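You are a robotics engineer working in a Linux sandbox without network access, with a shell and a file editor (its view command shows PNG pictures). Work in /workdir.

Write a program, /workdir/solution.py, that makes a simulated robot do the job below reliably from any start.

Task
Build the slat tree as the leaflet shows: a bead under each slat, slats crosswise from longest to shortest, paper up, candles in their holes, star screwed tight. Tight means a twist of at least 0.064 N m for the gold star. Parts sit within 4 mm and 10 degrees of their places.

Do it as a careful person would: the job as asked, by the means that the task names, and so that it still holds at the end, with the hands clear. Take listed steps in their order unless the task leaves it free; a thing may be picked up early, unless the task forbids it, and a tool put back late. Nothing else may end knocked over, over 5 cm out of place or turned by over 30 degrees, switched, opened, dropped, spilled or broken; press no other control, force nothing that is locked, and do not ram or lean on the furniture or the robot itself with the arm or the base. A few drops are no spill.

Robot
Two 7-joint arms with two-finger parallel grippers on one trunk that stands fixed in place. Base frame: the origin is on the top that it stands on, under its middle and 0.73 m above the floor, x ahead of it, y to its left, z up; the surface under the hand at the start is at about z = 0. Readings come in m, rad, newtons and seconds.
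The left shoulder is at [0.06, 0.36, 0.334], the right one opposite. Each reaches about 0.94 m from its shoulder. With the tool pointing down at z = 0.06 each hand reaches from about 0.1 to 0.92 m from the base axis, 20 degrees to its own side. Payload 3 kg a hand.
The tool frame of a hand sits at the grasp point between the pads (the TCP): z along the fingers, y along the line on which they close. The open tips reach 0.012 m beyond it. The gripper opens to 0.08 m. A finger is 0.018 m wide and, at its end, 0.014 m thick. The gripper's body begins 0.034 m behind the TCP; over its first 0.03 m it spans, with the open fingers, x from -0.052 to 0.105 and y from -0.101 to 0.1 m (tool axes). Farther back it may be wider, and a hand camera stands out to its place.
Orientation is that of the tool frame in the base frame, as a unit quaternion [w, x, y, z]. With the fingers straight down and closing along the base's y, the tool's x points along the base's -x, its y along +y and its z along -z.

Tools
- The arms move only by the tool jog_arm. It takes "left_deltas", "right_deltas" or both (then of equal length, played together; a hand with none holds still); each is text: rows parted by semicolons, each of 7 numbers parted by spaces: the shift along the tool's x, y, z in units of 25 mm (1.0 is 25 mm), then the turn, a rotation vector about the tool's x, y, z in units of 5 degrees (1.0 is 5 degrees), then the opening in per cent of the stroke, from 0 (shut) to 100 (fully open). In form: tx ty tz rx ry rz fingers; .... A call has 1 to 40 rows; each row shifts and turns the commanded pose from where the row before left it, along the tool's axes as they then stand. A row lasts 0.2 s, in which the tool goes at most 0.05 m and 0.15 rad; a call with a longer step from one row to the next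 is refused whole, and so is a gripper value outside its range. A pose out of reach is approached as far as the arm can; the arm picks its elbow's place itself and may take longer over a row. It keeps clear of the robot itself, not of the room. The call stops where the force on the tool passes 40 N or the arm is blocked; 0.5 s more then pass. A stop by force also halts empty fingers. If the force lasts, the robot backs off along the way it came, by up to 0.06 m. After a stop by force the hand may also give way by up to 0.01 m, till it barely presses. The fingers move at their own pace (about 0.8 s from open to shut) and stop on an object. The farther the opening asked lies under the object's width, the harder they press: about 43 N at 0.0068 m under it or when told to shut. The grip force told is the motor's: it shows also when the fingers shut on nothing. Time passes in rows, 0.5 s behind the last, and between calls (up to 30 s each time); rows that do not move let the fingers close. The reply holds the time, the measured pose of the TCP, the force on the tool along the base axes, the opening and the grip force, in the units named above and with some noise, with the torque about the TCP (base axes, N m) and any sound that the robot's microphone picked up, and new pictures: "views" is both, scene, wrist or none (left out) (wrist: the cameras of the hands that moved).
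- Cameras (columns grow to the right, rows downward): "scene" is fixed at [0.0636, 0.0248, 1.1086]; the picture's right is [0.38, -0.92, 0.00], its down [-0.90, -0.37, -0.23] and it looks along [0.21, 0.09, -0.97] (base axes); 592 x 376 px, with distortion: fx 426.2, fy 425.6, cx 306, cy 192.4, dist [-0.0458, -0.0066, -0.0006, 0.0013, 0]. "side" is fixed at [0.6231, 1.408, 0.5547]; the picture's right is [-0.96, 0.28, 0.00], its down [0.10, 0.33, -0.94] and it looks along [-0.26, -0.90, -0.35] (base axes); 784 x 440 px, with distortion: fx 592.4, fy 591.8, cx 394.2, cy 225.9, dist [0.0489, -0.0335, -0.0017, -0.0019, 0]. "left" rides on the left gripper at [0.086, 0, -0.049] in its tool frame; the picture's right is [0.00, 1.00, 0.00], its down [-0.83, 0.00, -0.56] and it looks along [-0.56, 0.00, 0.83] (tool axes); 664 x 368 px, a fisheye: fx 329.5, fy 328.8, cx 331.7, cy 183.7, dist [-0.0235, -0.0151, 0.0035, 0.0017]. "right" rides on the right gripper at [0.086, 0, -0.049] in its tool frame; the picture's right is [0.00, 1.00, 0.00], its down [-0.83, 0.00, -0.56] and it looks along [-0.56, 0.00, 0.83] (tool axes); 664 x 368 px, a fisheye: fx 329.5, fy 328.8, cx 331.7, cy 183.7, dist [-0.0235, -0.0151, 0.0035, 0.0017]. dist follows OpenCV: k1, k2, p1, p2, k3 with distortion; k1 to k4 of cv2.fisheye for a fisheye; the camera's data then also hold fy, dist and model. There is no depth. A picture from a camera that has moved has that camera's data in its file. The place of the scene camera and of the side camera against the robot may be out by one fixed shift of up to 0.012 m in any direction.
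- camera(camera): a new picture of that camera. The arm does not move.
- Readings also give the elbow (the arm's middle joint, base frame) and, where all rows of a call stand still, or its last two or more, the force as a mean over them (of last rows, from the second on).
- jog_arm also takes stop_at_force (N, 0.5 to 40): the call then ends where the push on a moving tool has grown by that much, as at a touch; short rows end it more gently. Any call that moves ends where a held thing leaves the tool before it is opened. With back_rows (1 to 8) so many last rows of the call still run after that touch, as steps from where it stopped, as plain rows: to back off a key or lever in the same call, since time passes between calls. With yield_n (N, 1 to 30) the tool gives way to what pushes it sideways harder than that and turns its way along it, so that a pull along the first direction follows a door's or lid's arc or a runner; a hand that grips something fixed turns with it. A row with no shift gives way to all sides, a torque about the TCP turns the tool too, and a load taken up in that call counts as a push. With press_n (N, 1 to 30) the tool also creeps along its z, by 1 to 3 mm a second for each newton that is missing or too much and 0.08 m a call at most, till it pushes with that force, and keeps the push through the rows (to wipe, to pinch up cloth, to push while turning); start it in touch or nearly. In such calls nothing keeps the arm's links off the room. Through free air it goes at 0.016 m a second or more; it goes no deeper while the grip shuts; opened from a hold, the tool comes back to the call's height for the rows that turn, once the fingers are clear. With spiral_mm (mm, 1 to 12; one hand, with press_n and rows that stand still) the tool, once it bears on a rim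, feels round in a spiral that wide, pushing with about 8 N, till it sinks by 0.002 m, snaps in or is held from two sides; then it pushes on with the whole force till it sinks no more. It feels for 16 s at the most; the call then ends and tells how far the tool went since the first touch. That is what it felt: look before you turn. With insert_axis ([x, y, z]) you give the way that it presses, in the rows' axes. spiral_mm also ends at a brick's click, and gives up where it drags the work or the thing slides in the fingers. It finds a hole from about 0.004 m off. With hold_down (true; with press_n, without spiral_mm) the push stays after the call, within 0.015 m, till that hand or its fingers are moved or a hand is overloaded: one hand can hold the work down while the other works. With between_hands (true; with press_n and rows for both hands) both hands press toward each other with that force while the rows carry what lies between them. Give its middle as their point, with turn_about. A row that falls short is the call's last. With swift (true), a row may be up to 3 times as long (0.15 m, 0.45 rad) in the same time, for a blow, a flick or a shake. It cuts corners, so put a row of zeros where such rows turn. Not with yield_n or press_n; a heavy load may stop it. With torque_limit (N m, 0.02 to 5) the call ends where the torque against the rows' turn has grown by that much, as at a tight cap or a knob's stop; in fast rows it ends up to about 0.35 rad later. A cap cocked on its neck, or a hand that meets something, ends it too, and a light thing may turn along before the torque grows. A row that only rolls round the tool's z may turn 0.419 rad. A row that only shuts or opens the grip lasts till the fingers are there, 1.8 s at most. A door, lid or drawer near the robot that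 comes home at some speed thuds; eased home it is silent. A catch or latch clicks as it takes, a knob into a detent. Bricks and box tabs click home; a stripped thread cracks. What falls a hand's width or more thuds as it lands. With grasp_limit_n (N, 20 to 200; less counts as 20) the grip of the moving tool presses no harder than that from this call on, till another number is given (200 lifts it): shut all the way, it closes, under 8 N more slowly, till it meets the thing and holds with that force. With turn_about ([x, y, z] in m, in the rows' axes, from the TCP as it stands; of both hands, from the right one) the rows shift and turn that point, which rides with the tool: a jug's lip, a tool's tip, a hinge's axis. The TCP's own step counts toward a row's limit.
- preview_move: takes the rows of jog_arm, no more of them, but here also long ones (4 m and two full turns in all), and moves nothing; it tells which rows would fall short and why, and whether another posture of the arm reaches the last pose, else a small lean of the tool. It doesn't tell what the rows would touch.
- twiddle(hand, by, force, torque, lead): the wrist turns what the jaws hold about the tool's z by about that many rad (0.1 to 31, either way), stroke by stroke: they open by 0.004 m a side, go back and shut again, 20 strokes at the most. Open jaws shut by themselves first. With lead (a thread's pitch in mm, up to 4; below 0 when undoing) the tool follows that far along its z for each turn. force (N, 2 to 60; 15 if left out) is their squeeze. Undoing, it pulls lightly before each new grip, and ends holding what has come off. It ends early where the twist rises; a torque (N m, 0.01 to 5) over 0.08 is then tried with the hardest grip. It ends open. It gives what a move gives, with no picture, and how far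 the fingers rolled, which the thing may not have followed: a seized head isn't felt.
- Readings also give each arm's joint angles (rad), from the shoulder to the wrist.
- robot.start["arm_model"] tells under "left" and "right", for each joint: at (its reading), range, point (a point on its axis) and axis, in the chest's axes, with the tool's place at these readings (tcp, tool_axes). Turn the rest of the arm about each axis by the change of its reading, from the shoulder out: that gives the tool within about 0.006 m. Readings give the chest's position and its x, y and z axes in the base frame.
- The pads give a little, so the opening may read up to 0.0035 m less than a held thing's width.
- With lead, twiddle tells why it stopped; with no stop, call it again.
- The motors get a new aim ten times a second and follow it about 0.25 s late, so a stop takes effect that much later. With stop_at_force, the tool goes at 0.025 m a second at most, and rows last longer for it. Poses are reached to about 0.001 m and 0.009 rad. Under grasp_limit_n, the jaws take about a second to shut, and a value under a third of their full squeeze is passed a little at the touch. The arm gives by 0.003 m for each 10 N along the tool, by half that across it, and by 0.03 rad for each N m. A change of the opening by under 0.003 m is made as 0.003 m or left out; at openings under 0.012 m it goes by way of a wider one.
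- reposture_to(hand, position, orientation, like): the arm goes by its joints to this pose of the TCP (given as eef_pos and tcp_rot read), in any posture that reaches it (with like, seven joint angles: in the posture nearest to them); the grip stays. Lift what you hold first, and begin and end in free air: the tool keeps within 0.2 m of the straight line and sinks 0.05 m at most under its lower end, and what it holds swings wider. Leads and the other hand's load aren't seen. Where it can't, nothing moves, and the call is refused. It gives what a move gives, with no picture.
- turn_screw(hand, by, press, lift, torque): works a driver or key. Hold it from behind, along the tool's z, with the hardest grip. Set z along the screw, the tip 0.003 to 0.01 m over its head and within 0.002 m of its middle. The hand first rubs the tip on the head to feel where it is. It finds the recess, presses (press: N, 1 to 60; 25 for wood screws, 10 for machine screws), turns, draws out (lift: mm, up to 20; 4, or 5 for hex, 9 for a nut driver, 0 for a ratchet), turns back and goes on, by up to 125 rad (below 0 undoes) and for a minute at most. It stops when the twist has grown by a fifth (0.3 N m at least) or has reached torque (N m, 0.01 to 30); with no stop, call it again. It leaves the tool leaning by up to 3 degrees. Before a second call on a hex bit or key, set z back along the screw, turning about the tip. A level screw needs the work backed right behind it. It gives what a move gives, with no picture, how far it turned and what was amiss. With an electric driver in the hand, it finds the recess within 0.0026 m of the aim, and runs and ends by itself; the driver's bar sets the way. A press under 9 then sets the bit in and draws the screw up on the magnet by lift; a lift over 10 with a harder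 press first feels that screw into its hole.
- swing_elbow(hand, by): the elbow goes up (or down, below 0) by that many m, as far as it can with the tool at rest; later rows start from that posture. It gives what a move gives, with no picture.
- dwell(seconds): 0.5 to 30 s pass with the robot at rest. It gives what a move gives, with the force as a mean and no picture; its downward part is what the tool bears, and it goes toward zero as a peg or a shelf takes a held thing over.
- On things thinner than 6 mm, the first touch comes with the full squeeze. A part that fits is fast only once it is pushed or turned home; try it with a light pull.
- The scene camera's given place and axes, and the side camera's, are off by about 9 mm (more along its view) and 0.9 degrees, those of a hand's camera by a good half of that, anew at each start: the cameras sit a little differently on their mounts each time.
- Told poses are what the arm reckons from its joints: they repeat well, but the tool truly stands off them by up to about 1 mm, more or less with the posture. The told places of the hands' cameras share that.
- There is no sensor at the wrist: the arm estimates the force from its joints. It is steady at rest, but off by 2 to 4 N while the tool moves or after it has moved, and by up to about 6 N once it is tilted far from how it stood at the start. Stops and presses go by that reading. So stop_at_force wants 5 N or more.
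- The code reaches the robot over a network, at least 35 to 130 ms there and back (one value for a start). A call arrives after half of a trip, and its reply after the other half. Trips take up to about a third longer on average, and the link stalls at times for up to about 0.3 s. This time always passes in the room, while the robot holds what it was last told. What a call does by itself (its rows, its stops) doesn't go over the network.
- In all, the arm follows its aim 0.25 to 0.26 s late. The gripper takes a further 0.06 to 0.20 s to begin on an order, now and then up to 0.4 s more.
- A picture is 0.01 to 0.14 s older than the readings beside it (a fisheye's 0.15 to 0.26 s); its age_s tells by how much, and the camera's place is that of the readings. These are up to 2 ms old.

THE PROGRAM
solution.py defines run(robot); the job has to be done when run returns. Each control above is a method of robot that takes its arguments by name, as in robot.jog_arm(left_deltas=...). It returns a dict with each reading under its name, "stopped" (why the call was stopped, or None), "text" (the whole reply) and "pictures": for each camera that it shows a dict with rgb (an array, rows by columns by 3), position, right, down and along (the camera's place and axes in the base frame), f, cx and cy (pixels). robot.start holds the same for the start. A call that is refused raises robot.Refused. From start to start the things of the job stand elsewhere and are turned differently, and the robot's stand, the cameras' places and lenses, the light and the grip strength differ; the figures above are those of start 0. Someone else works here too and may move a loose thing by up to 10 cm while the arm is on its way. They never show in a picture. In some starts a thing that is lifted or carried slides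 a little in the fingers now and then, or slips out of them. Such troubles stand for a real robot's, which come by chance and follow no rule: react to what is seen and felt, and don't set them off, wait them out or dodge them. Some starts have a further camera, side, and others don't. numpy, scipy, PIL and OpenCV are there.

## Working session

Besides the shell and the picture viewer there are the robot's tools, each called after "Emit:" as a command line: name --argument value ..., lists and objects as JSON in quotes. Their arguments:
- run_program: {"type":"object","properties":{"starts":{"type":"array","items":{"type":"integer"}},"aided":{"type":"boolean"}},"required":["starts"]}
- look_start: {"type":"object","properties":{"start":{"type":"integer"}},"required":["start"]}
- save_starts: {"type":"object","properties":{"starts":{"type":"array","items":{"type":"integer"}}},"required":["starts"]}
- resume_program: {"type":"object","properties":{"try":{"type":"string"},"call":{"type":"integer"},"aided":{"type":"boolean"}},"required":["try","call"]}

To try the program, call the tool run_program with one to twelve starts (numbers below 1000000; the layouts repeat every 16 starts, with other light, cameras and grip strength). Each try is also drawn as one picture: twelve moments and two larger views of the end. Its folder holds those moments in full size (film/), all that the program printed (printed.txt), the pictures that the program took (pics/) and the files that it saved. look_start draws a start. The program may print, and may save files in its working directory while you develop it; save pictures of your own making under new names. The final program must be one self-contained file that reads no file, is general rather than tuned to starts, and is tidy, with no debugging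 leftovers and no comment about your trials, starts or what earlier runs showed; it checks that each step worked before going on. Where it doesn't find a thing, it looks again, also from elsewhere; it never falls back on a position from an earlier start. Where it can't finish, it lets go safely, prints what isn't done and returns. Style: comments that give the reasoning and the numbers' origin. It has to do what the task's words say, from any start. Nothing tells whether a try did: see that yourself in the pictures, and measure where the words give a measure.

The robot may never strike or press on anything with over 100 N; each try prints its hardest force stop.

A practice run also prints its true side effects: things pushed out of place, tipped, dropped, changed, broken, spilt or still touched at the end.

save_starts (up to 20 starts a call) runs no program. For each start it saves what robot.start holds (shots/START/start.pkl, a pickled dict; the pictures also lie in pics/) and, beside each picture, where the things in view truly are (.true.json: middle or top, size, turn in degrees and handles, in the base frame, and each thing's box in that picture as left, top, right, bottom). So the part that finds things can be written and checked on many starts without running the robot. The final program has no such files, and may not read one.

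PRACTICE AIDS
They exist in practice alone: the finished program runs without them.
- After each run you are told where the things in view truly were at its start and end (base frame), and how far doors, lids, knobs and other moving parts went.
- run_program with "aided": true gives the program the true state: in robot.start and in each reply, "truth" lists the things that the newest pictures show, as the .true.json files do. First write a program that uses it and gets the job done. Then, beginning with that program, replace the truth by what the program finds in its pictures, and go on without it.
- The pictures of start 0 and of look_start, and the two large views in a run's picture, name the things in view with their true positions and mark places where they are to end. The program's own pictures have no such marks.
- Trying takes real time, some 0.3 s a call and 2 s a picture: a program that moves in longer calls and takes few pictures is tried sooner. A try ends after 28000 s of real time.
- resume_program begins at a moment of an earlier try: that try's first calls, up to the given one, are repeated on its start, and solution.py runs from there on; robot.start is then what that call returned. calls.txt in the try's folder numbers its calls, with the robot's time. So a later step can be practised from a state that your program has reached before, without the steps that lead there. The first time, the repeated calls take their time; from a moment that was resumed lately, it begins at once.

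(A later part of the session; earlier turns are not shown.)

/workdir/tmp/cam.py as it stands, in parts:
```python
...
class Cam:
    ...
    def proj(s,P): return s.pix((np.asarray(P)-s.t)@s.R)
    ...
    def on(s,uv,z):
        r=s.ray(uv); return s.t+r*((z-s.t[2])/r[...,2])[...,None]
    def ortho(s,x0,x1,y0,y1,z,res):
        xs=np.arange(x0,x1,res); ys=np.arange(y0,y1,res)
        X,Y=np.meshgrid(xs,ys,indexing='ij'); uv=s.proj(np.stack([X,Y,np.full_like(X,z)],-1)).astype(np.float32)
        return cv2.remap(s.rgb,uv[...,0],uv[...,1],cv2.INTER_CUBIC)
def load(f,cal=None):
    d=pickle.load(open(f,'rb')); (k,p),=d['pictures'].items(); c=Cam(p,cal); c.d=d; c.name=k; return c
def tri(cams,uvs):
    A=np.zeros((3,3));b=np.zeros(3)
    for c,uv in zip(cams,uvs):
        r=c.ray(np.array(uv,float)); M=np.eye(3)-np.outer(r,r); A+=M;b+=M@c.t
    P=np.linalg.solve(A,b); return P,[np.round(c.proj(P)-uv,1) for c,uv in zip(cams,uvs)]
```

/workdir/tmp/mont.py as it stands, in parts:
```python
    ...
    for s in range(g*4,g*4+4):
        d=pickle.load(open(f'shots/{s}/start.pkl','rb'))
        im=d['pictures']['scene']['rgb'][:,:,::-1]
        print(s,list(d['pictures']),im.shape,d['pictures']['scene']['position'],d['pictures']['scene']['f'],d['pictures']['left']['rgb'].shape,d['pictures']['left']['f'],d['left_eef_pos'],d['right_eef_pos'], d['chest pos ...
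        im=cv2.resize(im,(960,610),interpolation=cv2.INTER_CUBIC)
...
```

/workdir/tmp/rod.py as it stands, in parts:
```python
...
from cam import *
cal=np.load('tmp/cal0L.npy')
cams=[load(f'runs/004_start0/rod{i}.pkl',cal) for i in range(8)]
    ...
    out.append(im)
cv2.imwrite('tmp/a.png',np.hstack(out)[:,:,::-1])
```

```bash
cd /workdir
cat >> tmp/cam.py <<'E'
def _pix(s,v):
    if s.fish: return Cam._fp(s,v)
    m=v[...,:2]/v[...,2:]; x,y=m[...,0],m[...,1]; r2=x*x+y*y; k=s.k; a=1+r2*(k[0]+r2*(k[1]+r2*k[4]))
    return np.stack([x*a+2*k[2]*x*y+k[3]*(r2+2*x*x),y*a+k[2]*(r2+2*y*y)+2*k[3]*x*y],-1)*s.f+s.c
def _dirs(s,uv):
    if s.fish: return Cam._fd(s,uv)
    uv=np.asarray(uv,float); m=cv2.undistortPoints(uv.reshape(-1,1,2),np.array([[s.f[0],0,s.c[0]],[0,s.f[1],s.c[1]],[0,0,1]]),s.k).reshape(uv.shape)
    v=np.concatenate([m,np.ones_like(m[...,:1])],-1); return v/np.linalg.norm(v,axis=-1,keepdims=True)
Cam._fp=Cam.pix; Cam.pix=_pix; Cam._fd=Cam.dirs; Cam.dirs=_dirs
E
python3 - <<'E'
import sys; sys.path.insert(0,'tmp')
from cam import *
out=[]
for s in (0,3,12,4):
    d=pickle.load(open(f'shots/{s}/start.pkl','rb')); c=Cam(d['pictures']['scene'])
    im=c.ortho(-0.2,0.9,-0.95,0.95,0.005,0.002)[::-1,::-1].copy()
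    for x in np.arange(-0.2,0.9,0.1):
        r=int((0.9-x)/0.002)-1; im[r:r+1,::4]=(0,255,255); cv2.putText(im,'%.1f'%x,(2,r),0,0.4,(255,255,0))
    for y in np.arange(-0.9,0.95,0.1):
        r=int((0.95-y)/0.002)-1; im[::4,r:r+1]=(0,255,255); cv2.putText(im,'%.1f'%y,(r,12),0,0.4,(255,255,0))
    out.append(im)
cv2.imwrite('tmp/a.png',np.vstack([np.hstack(out[:2]),np.hstack(out[2:])])[:,:,::-1])
np.set_printoptions(precision=3,suppress=True)
cal=np.load('tmp/cal0L.npy')
a=load('runs/002_start0/leaf1.pkl',cal); b=load('runs/004_start0/rod0.pkl',cal); 
f=lambda p:(663-p[0]/1.45,367-p[1]/1.45)
print(a.on(np.array([f((172,383)),f((772,383))]),0.009), b.on(np.array([(188,298),(637,297)])/1.3,0.009))
d=pickle.load(open('shots/0/start.pkl','rb')); l=Cam(d['pictures']['left'],cal); sc=Cam(d['pictures']['scene']); sd=Cam(d['pictures']['side']); r=Cam(d['pictures']['right'])
print('top right',tri([sc,r],[(661/1.6216,44/1.6216),(633,220)]))
print('top left',tri([l,sd],[(471,345),(193,143)]))
print('wall',a.on(np.array([f((110,228)),f((850,228))]),0.009), r.on(np.array([(108,132),(300,120),(80,20)]),0.0))
E
```

```text
[[0.531 0.44  0.009]
 [0.535 0.011 0.009]] [[0.537 0.013 0.009]
 [0.532 0.441 0.009]]
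top right (array([0.686, 0.035, 0.266]), [array([-0.8,  1.7]), array([-0.4,  4.6])])
top left (array([0.655, 0.418, 0.323]), [array([-8.8, 59.4]), array([11.3, 15.6])])
wall [[ 0.726  0.653  0.009]
 [ 0.734 -0.223  0.009]] [[ 0.725 -0.568  0.   ]
 [ 0.724 -0.257  0.   ]
 [ 0.537 -0.579  0.   ]]
```

View /workdir/tmp/a.png

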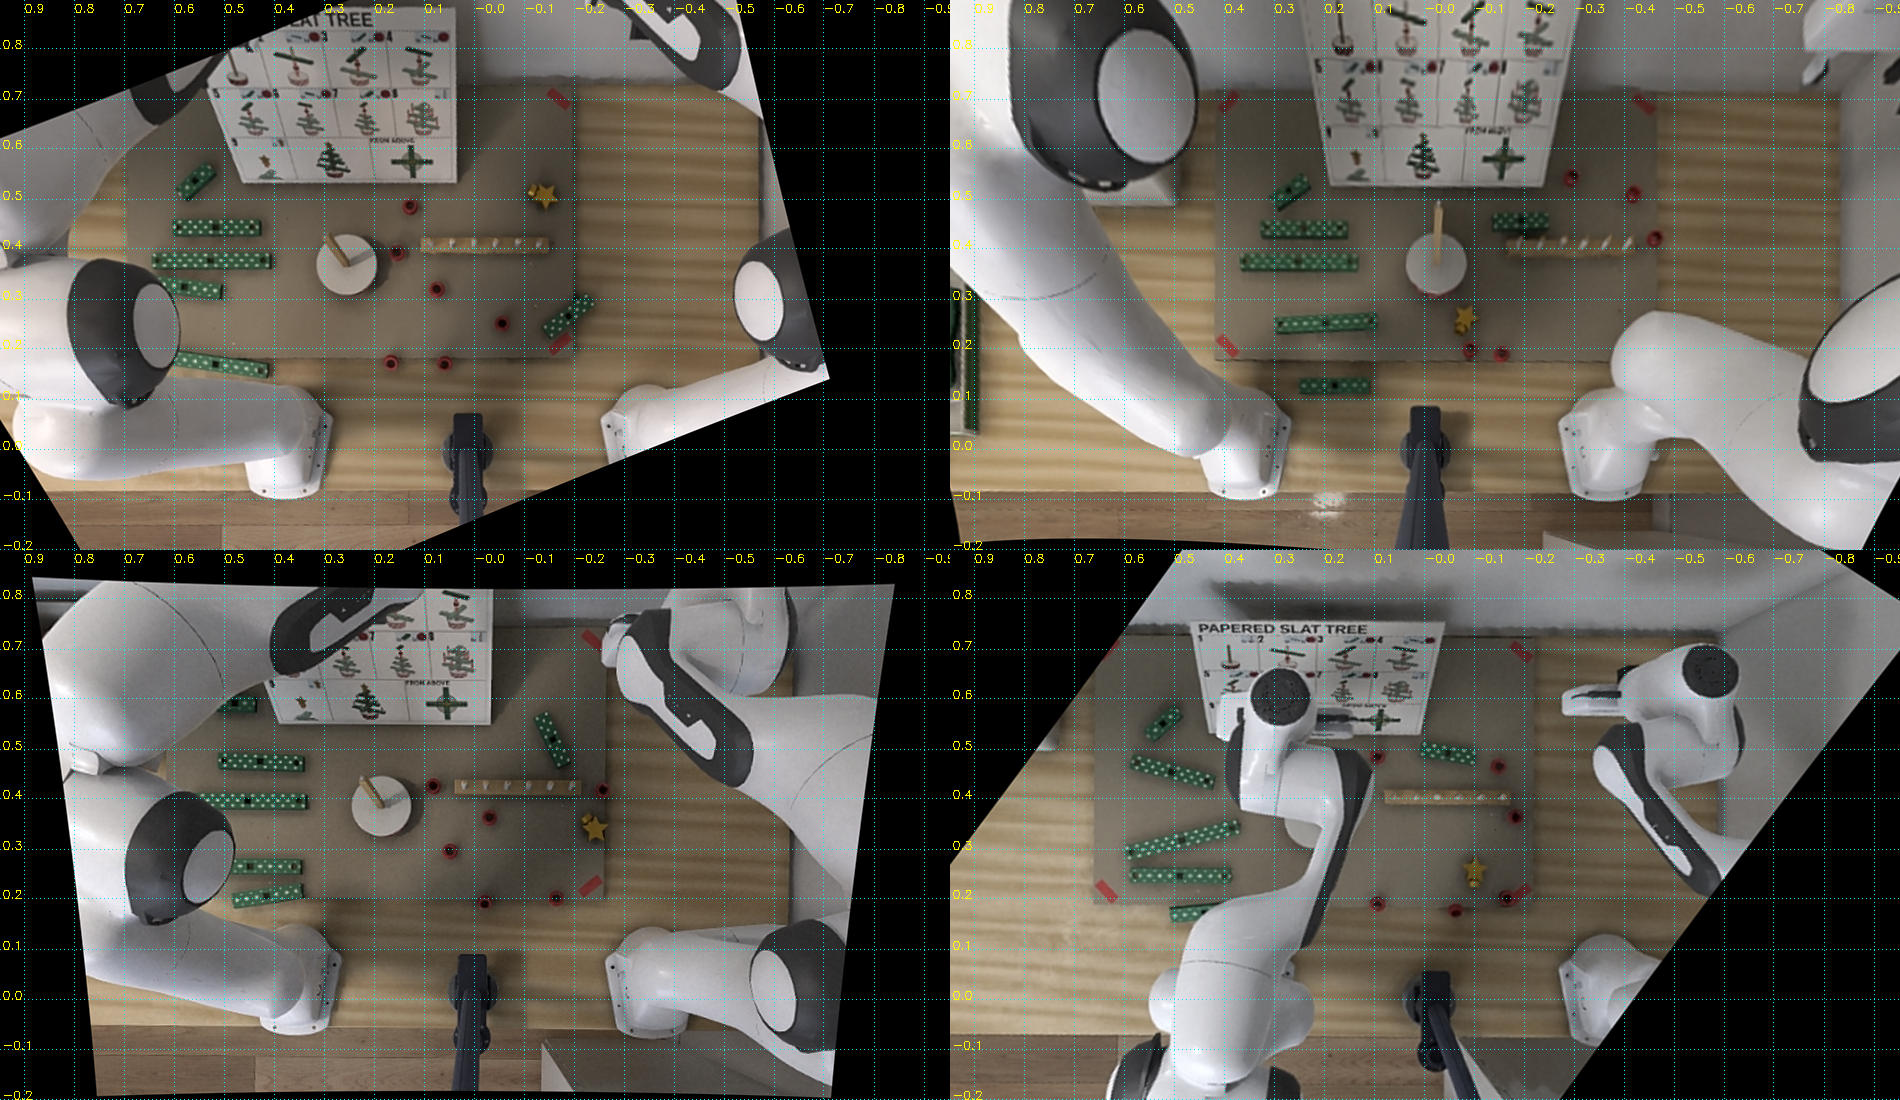

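```bash
cd /workdir
mkdir -p src; cat > src/10_geometry.py <<'E'


# ---------------------------------------------------------------------------------------------
# Poses (4 x 4, or stacks of them) and solids
# ---------------------------------------------------------------------------------------------

def unit(v):
    v = np.asarray(v, float)
    return v / (np.linalg.norm(v, axis=-1, keepdims=True) + 1e-12)


def pose(position=(0, 0, 0), rotation=np.eye(3)):
    T = np.eye(4)
    T[:3, :3], T[:3, 3] = rotation, position
    return T


def shift(x=0.0, y=0.0, z=0.0):
    return pose((x, y, z))


def turn(axis, degrees):
    """Rotation about "x", "y" or "z"."""
    return pose(rotation=Rotation.from_euler(axis, degrees, degrees=True).as_matrix())


def twist(v):
    """Pose from a shift and a rotation vector."""
    return pose(v[:3], Rotation.from_rotvec(v[3:6]).as_matrix())


def rotvec(R):
    return Rotation.from_matrix(R[..., :3, :3]).as_rotvec()


def carry(T, points):
    return np.asarray(points) @ T[:3, :3].T + T[:3, 3]


def blend(A, B, share):
    """The pose that lies `share` of the way from A to B."""
    step = Rotation.from_rotvec(share * rotvec(A[:3, :3].T @ B[:3, :3])).as_matrix()
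    return pose(A[:3, 3] + share * (B[:3, 3] - A[:3, 3]), A[:3, :3] @ step)


def apart(A, B):
    """Distance (m) and angle (degrees) between two poses."""
    return norm(A[:3, 3] - B[:3, 3]), np.degrees(norm(rotvec(A[:3, :3].T @ B[:3, :3])))


def heading(T):
    """Direction of a pose's x axis about the vertical, in degrees."""
    return np.degrees(np.arctan2(T[1, 0], T[0, 0]))


def angle(a, b):
    return np.degrees(np.arccos(np.clip(unit(a) @ unit(b), -1, 1)))


def wrap(degrees, period=360):
    return (degrees + period / 2) % period - period / 2


def pointing(position, axis):
    """A pose whose z is `axis`, reached from upright by the shortest turn."""
    across = np.cross(UP, axis)
    across = unit(across) if norm(across) > 1e-9 else np.array([1.0, 0, 0])
    return twist(np.r_[position, across * np.radians(angle(UP, axis))])


def block(x, y, z, T=np.eye(4)):
    """A solid is a list of boxes (pose, half sizes). This one spans the ranges x, y and z of T."""
    low, high = np.array([x, y, z], float).T
    return [(T @ pose((low + high) / 2), (high - low) / 2)]


def drum(radius, z, T=np.eye(4), boxes=4):
    """A cylinder, as the polygon that some crossed boxes make."""
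    side = radius * np.tan(np.pi / (2 * boxes))
    return [block((-radius, radius), (-side, side), z, T @ turn("z", 180 * i / boxes))[0] for i in range(boxes)]


def moved(T, solid):
    return [(T @ frame, half) for frame, half in solid]


def stacked(solid):
    return np.array([box[0] for box in solid]), np.array([box[1] for box in solid])


def ball_gaps(centres, radii, solid):
    """Least distance from a solid of each set of balls; centres is (sets, balls, 3)."""
    frames, halves = stacked(solid)
    local = np.einsum("nsmi,mij->nsmj", centres[:, :, None] - frames[:, :3, 3], frames[:, :3, :3], optimize=True)
    return (norm(np.maximum(np.abs(local) - halves, 0), axis=-1) - radii[:, None]).min(axis=(1, 2))


def solid_gaps(poses, body, solid, far=0.04):
    """Least distance (at most `far`) from a solid of `body` at each pose, by separating axes."""
    gaps = np.full(len(poses), far)
    if not solid or not body:
        return gaps
    (own, own_half), (other, other_half) = stacked(body), stacked(solid)
    own = poses[:, None] @ own
    offset = np.einsum("nbmi,mij->nbmj", own[:, :, None, :3, 3] - other[:, :3, 3], other[:, :3, :3], optimize=True)
    rough = norm(np.maximum(np.abs(offset) - other_half, 0), axis=-1) - norm(own_half, axis=1)[:, None]
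    n, b, m = np.nonzero(rough < far)
    if len(n):
        A, B = own[n, b, :3, :3].transpose(0, 2, 1), other[m, :3, :3].transpose(0, 2, 1)
        crossed = np.cross(A[:, :, None], B[:, None]).reshape(-1, 9, 3)
        axes = unit(np.concatenate([A, B, crossed + 1e-9], axis=1))
        spans = [(np.abs(axes @ M.transpose(0, 2, 1)) * half[:, None]).sum(-1)
                 for M, half in ((A, own_half[b]), (B, other_half[m]))]
        between = np.abs((axes * (own[n, b, :3, 3] - other[m, :3, 3])[:, None]).sum(-1))
        np.minimum.at(gaps, n, (between - spans[0] - spans[1]).max(axis=1))
    return gaps


def hidden(eye, points, solid):
    """Which points lie behind (or in) a solid, seen from `eye`."""
    if not solid or not len(points):
        return np.zeros(len(points), bool)
    frames, halves = stacked(solid)
    start = np.einsum("mi,mij->mj", eye - frames[:, :3, 3], frames[:, :3, :3])
    way = np.einsum("ni,mij->nmj", points - eye, frames[:, :3, :3]) + 1e-12
    a, b = (-halves - start) / way, (halves - start) / way
    enters, leaves = np.minimum(a, b).max(-1), np.maximum(a, b).min(-1)
    return ((enters < leaves) & (enters < 1) & (leaves > 0)).any(axis=1)
E
cat > src/00_head.py <<'E'
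import itertools

import cv2
import numpy as np
from numpy.linalg import inv, norm
from scipy import ndimage
from scipy.optimize import least_squares
from scipy.spatial.transform import Rotation

UP = np.array([0.0, 0.0, 1.0])
E
cat > src/40_arm.py <<'E'


# ---------------------------------------------------------------------------------------------
# The arms' kinematics and shape
# ---------------------------------------------------------------------------------------------

# The hand in its tool frame, from the data sheet and from pictures taken with the other hand:
# body, the box on its -x side, the camera's stalk and the camera on its +x side.
PALM = (block((-0.021, 0.021), (-0.101, 0.101), (-0.06, -0.034))
        + block((-0.032, 0.032), (-0.104, 0.102), (-0.13, -0.06))
        + block((-0.052, -0.02), (-0.017, 0.017), (-0.078, -0.041))
        + block((-0.04, 0.04), (-0.007, 0.007), (-0.007, 0.007), shift(0.06, 0, -0.072) @ turn("y", -24))
        + block((-0.016, 0.016), (-0.017, 0.017), (-0.028, 0.002), shift(0.086, 0, -0.049) @ turn("y", -34)))
TIP = 0.012  # the finger tips reach this far beyond the TCP


def fingers(gap):
    solid = []
    for side in (-1, 1):
        solid += block((-0.009, 0.009), sorted((side * gap / 2, side * (gap / 2 + 0.014))), (-0.008, TIP))
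        solid += block((-0.011, 0.011), sorted((side * (gap / 2 + 0.004), side * (gap / 2 + 0.026))), (-0.034, -0.008))
    return solid


def downward(yaw=0.0, lean=0.0):
    """Fingers down. At yaw 0 the camera is on the robot's side; a lean above 0 raises the camera."""
    return turn("z", yaw) @ turn("y", 180 + lean)


class Arm:
    """Joint axes from the robot's own model, with balls around the links."""

    def __init__(self, name, start):
        model = start["arm_model"][name]
        chest = pose(start["chest position"], np.array(start["chest axes"]).T)
        self.name = name
        self.zero = np.array(model["at"])
        self.low, self.high = np.array(model["range"]).T
        self.points = carry(chest, model["point"])
        self.axes = unit(np.array(model["axis"]) @ chest[:3, :3].T)
        self.tool = chest @ pose(model["tcp"], Rotation.from_matrix(np.array(model["tool_axes"]).T).as_matrix())
        self.shoulder = self.points[1]
        self.sense = np.sign(self.axes[0, 2])  # the left arm counts its rolling joints the other way

        # Link sizes as the scene camera shows them. The forearm passes the wrist on one side.
        p, a, z = self.points, self.axes, self.tool[:3, 2]
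        upper, fore = unit(p[2] - p[1]), a[4] * np.sign(a[4] @ (p[4] - p[3]))
        balls = [(0, p[1] - d * UP, 0.058) for d in (0.1, 0.16)]
        balls += [(0, p[1] + d * a[1], 0.062) for d in (-0.07, 0, 0.07)]
        balls += [(0, p[1] - 0.075 * UP - 0.045 * a[1], 0.058)]
        balls += [(1, p[1] + d * upper, 0.06) for d in (0.1, 0.17, 0.24, 0.3)]
        balls += [(3, p[3] + d * a[3], 0.06) for d in (-0.055, 0, 0.055)]
        balls += [(3, p[4] - d * fore, 0.06) for d in (0.33, 0.27, 0.21)]
        balls += [(4, p[4] - d * fore + 0.08 * a[5], 0.04) for d in (0.15, 0.11, 0.06)]
        balls += [(4, p[4] + 0.07 * a[5], 0.058), (5, p[4], 0.055)]
        balls += [(5, p[6] + d * z, 0.055) for d in (-0.04, 0.02)] + [(6, p[6] + 0.075 * z, 0.05)]
        self.link, self.centres, self.radii = (np.array(column) for column in zip(*balls))
        at = pose(self.shoulder * [1, 1, 0])
        self.stand = (drum(0.072, (0, 0.07), at) + drum(0.062, (0.07, 0.16), at)
                      + block((-0.15, 0.0), (-0.095, 0.095), (0, 0.02), at)
                      + block((-0.15, 0.0), (-0.07, 0.07), (0, 0.13), at))

    def links(self, q):
        """How each link has moved from where the model gives it: (postures, 7, 4, 4)."""
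        steps = np.tile(np.eye(4), (len(q), 7, 1, 1))
        turns = ((q - self.zero)[:, :, None] * self.axes).reshape(-1, 3)
        steps[..., :3, :3] = Rotation.from_rotvec(turns).as_matrix().reshape(-1, 7, 3, 3)
        steps[..., :3, 3] = self.points - np.einsum("njab,jb->nja", steps[..., :3, :3], self.points)
        for j in range(1, 7):
            steps[:, j] = steps[:, j - 1] @ steps[:, j]
        return steps

    def tools(self, q):
        return self.links(q)[:, 6] @ self.tool

    def balls(self, q):
        links = self.links(q)[:, self.link]
        return np.einsum("nbij,bj->nbi", links[..., :3, :3], self.centres) + links[..., :3, 3]

    def strain(self, q):
        """A cost of postures, and its slope: near a joint's end, or with the elbow swung out."""
        over = np.maximum(0.35 - (self.high - q), 0) - np.maximum(0.35 - (q - self.low), 0)
        swing = np.array([0, 0, 0.25, 0, 0.1, 0, 0])
        return (8 * over ** 2 + swing * q ** 2).sum(-1), 16 * over + 2 * swing * q

    def solve(self, q, goals, rounds=40, ease=0.0):
        """Damped least squares from the postures q. With `ease` the elbow also seeks less strain."""
        q = q.copy()
        for i in range(rounds + 1):
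            links = self.links(q)
            tools = links[:, 6] @ self.tool
            miss = np.c_[goals[:, :3, 3] - tools[:, :3, 3],
                         0.3 * rotvec(goals[:, :3, :3] @ tools[:, :3, :3].transpose(0, 2, 1))]
            if i == rounds:
                return q, norm(miss, axis=1) < 0.001
            axes = np.einsum("njab,jb->nja", links[..., :3, :3], self.axes)
            points = np.einsum("njab,jb->nja", links[..., :3, :3], self.points) + links[..., :3, 3]
            J = np.concatenate([np.cross(axes, tools[:, None, :3, 3] - points), 0.3 * axes], axis=2)
            wish = -np.clip(ease * self.strain(q)[1], -0.15, 0.15) * (i < rounds - 6)
            rest = miss - np.einsum("nja,nj->na", J, wish)
            step = wish + (J @ np.linalg.solve(J.transpose(0, 2, 1) @ J + 1e-4 * np.eye(6), rest[..., None]))[..., 0]
            step /= np.maximum(1, np.abs(step).max(axis=1, keepdims=True) / 0.4)
            q = np.clip(q + step, self.low + 0.02, self.high - 0.02)

    def postures(self, goals, swings=(0.0,)):
        """Elbow-up postures for each goal: (goals, tries, 7), and which of them reach it."""
        wrists = goals[:, :3, 3] - 0.2 * goals[:, :3, 2] - self.shoulder
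        bearing = np.arctan2(wrists[:, 1], wrists[:, 0])
        yaw = np.arctan2(-goals[:, 0, 1], goals[:, 1, 1])
        roll = wrap(self.sense * (bearing - yaw) - (self.low[6] + self.high[6]) / 2, 2 * np.pi)
        seeds = np.tile([0, 0, 0, 2.3, 0, 0.85, 0], (len(goals), len(swings), 1)).astype(float)
        seeds[..., 0] = self.sense * bearing[:, None] - swings
        seeds[..., 2] = swings
        seeds[..., 6] = (roll + (self.low[6] + self.high[6]) / 2)[:, None]
        seeds = np.clip(seeds, self.low + 0.1, self.high - 0.1).reshape(-1, 7)
        q, reached = self.solve(seeds, np.repeat(goals, len(swings), axis=0), ease=0.15)
        return q.reshape(len(goals), -1, 7), reached.reshape(len(goals), -1)
E
cat src/00_head.py src/10_geometry.py src/40_arm.py > tmp/base.py
python3 - <<'E'
import sys; sys.path.insert(0,'tmp')
from cam import Cam
from base import *
import pickle,time
out=[]
for s,cn in ((3,'scene'),(4,'scene'),(0,'side'),(12,'scene')):
    d=pickle.load(open(f'shots/{s}/start.pkl','rb')); c=Cam(d['pictures'][cn]); k=900/c.rgb.shape[1]; im=cv2.resize(c.rgb,(900,int(c.rgb.shape[0]*k)))
    for h in ('left','right'):
        a=Arm(h,d); q=np.array([d[h+'_joint angles']]); 
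        for P,r in zip(a.balls(q)[0],a.radii):
            u=c.proj(P)*k; cv2.circle(im,tuple(u.astype(int)),int(k*r*c.f[0]/((P-c.t)@c.R[:,2])),(255,0,0),1)
        for T,H in a.stand+moved(a.tools(q)[0],PALM+fingers(0.08)):
            V=carry(T,np.array(list(itertools.product((-1,1),repeat=3)))*H); cv2.polylines(im,[cv2.convexHull((c.proj(V)*k).astype(np.int32))],True,(0,0,255),1)
    out.append(np.pad(im,((0,572-im.shape[0]),(0,0),(0,0))))
cv2.imwrite('tmp/a.png',np.vstack([np.hstack(out[:2]),np.hstack(out[2:])])[:,:,::-1])
np.set_printoptions(precision=2,suppress=True)
for h in ('left','right'):
    a=Arm(h,d); t=time.time()
    G=np.array([shift(0.36,0.23,0.24)@downward(y) for y in range(-180,180,45)]); q,ok=a.postures(G); print(time.time()-t,ok.T); print(q[:,0])
E
```

```text
0.0077512264251708984 [[ True  True  True  True  True  True  True  True]]
[[ 0.41 -0.57  0.    2.88  0.    0.83 -2.73]
 [ 0.41 -0.57  0.    2.88  0.    0.83 -1.95]
 [ 0.41 -0.57  0.    2.88  0.    0.83 -1.16]
 [ 0.41 -0.57  0.    2.88  0.    0.83 -0.38]
 [ 0.41 -0.57  0.    2.88  0.    0.83  0.41]
 [ 0.41 -0.57  0.    2.88  0.    0.83  1.19]
 [ 0.04 -0.61  0.41  2.87  0.31  0.86  1.75]
 [ 0.73 -0.6  -0.36  2.87 -0.27  0.86 -3.32]]
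0.007328510284423828 [[ True  True  True  True  True  True  True  True]]
[[ 1.1   0.43  0.    1.72  0.    1.   -2.04]
 [ 1.1   0.43  0.    1.72  0.    1.   -2.83]
 [ 0.73  0.47  0.43  1.71 -0.22  1.01 -3.48]
 [ 1.42  0.46 -0.37  1.71  0.19  1.01  1.77]
 [ 1.1   0.43 -0.    1.72  0.    1.    1.1 ]
 [ 1.1   0.43 -0.    1.72  0.    1.    0.32]
 [ 1.1   0.43 -0.    1.72  0.    1.   -0.47]
 [ 1.1   0.43  0.    1.72  0.    1.   -1.26]]
```

View /workdir/tmp/a.png

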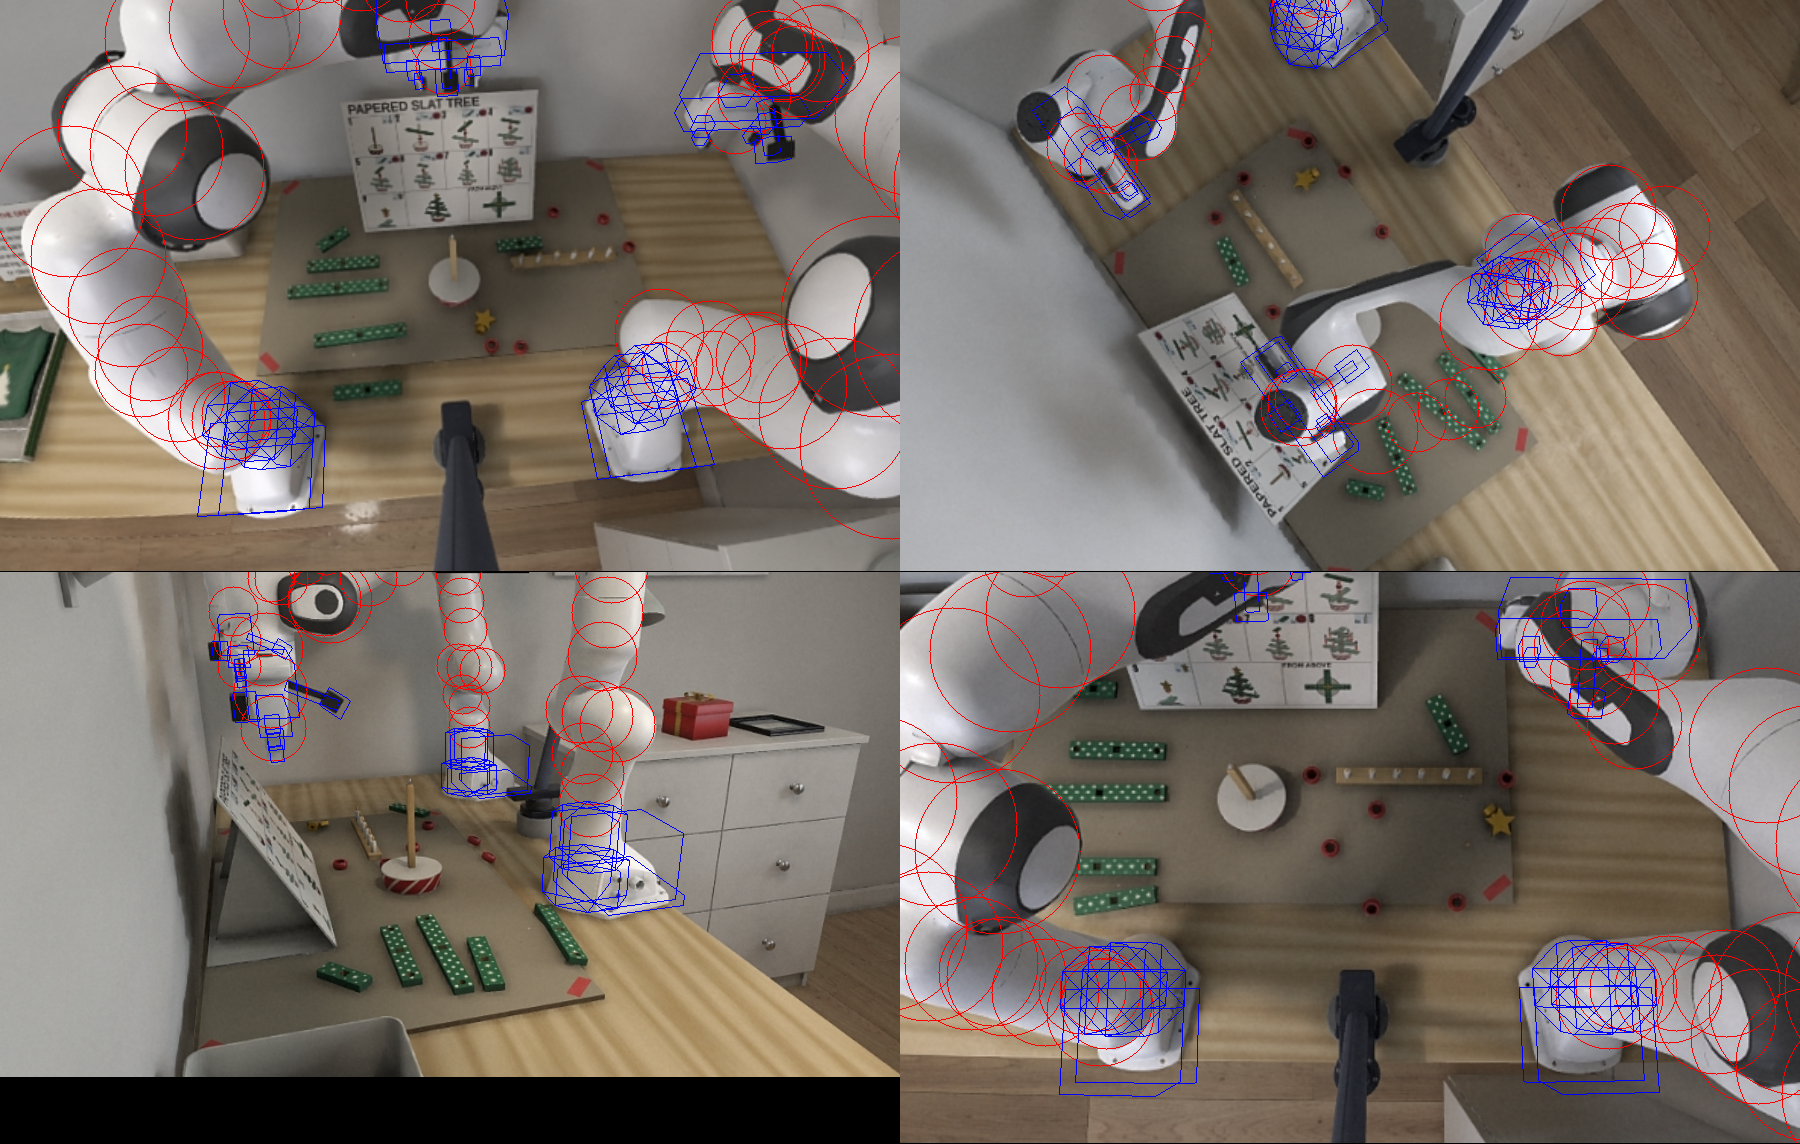

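```bash
cd /workdir && ls -la . src tmp runs
```

```text
.:
total 44
drwxr-xr-x  8 agent agent 4096 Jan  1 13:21 .
drwxr-xr-x 22 root  root  4096 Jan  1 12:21 ..
drwxr-xr-x  2 agent agent 4096 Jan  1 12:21 pics
drwxr-xr-x  7 agent agent 4096 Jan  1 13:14 runs
drwxr-xr-x 18 agent agent 4096 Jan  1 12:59 shots
-rw-r--r--  1 agent agent 5465 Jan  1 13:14 solution.py
drwxr-xr-x  2 agent agent 4096 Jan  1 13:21 src
drwxr-xr-x  3 agent agent 4096 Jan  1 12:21 start0
drwxr-xr-x  2 agent agent 4096 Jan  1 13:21 tmp

runs:
total 28
drwxr-xr-x 7 agent agent 4096 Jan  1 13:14 .
drwxr-xr-x 8 agent agent 4096 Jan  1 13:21 ..
drwxr-xr-x 4 agent agent 4096 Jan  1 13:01 002_start0
drwxr-xr-x 4 agent agent 4096 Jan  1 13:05 003_start0
drwxr-xr-x 4 agent agent 4096 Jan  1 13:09 004_start0
drwxr-xr-x 4 agent agent 4096 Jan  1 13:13 005_start0
drwxr-xr-x 4 agent agent 4096 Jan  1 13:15 006_start0

src:
total 28
drwxr-xr-x 2 agent agent 4096 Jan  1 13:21 .
drwxr-xr-x 8 agent agent 4096 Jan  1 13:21 ..
-rw-r--r-- 1 agent agent  227 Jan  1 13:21 00_head.py
-rw-r--r-- 1 agent agent 4832 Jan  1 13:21 10_geometry.py
-rw-r--r-- 1 agent agent 6682 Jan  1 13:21 40_arm.py

tmp:
total 16484
drwxr-xr-x 2 agent agent    4096 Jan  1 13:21 .
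drwxr-xr-x 8 agent agent    4096 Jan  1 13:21 ..
-rw-r--r-- 1 agent agent 2578108 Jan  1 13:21 a.png
-rw-r--r-- 1 agent agent 2632658 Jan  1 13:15 b.png
-rw-r--r-- 1 agent agent    3262 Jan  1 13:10 ba0.py
-rw-r--r-- 1 agent agent   11741 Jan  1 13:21 base.py
-rw-r--r-- 1 agent agent     176 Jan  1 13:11 cal0L.npy
-rw-r--r-- 1 agent agent    2597 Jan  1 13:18 cam.py
-rw-r--r-- 1 agent agent     695 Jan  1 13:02 g.py
-rw-r--r-- 1 agent agent    4448 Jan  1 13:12 lib0.py
-rw-r--r-- 1 agent agent 3014875 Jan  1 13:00 m0.png
-rw-r--r-- 1 agent agent 2943094 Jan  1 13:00 m1.png
-rw-r--r-- 1 agent agent 2790609 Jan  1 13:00 m2.png
-rw-r--r-- 1 agent agent 2849955 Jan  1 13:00 m3.png
-rw-r--r-- 1 agent agent     658 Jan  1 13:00 mont.py
-rw-r--r-- 1 agent agent    1848 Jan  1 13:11 rod.py
-rw-r--r-- 1 agent agent     774 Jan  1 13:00 tr.py
```

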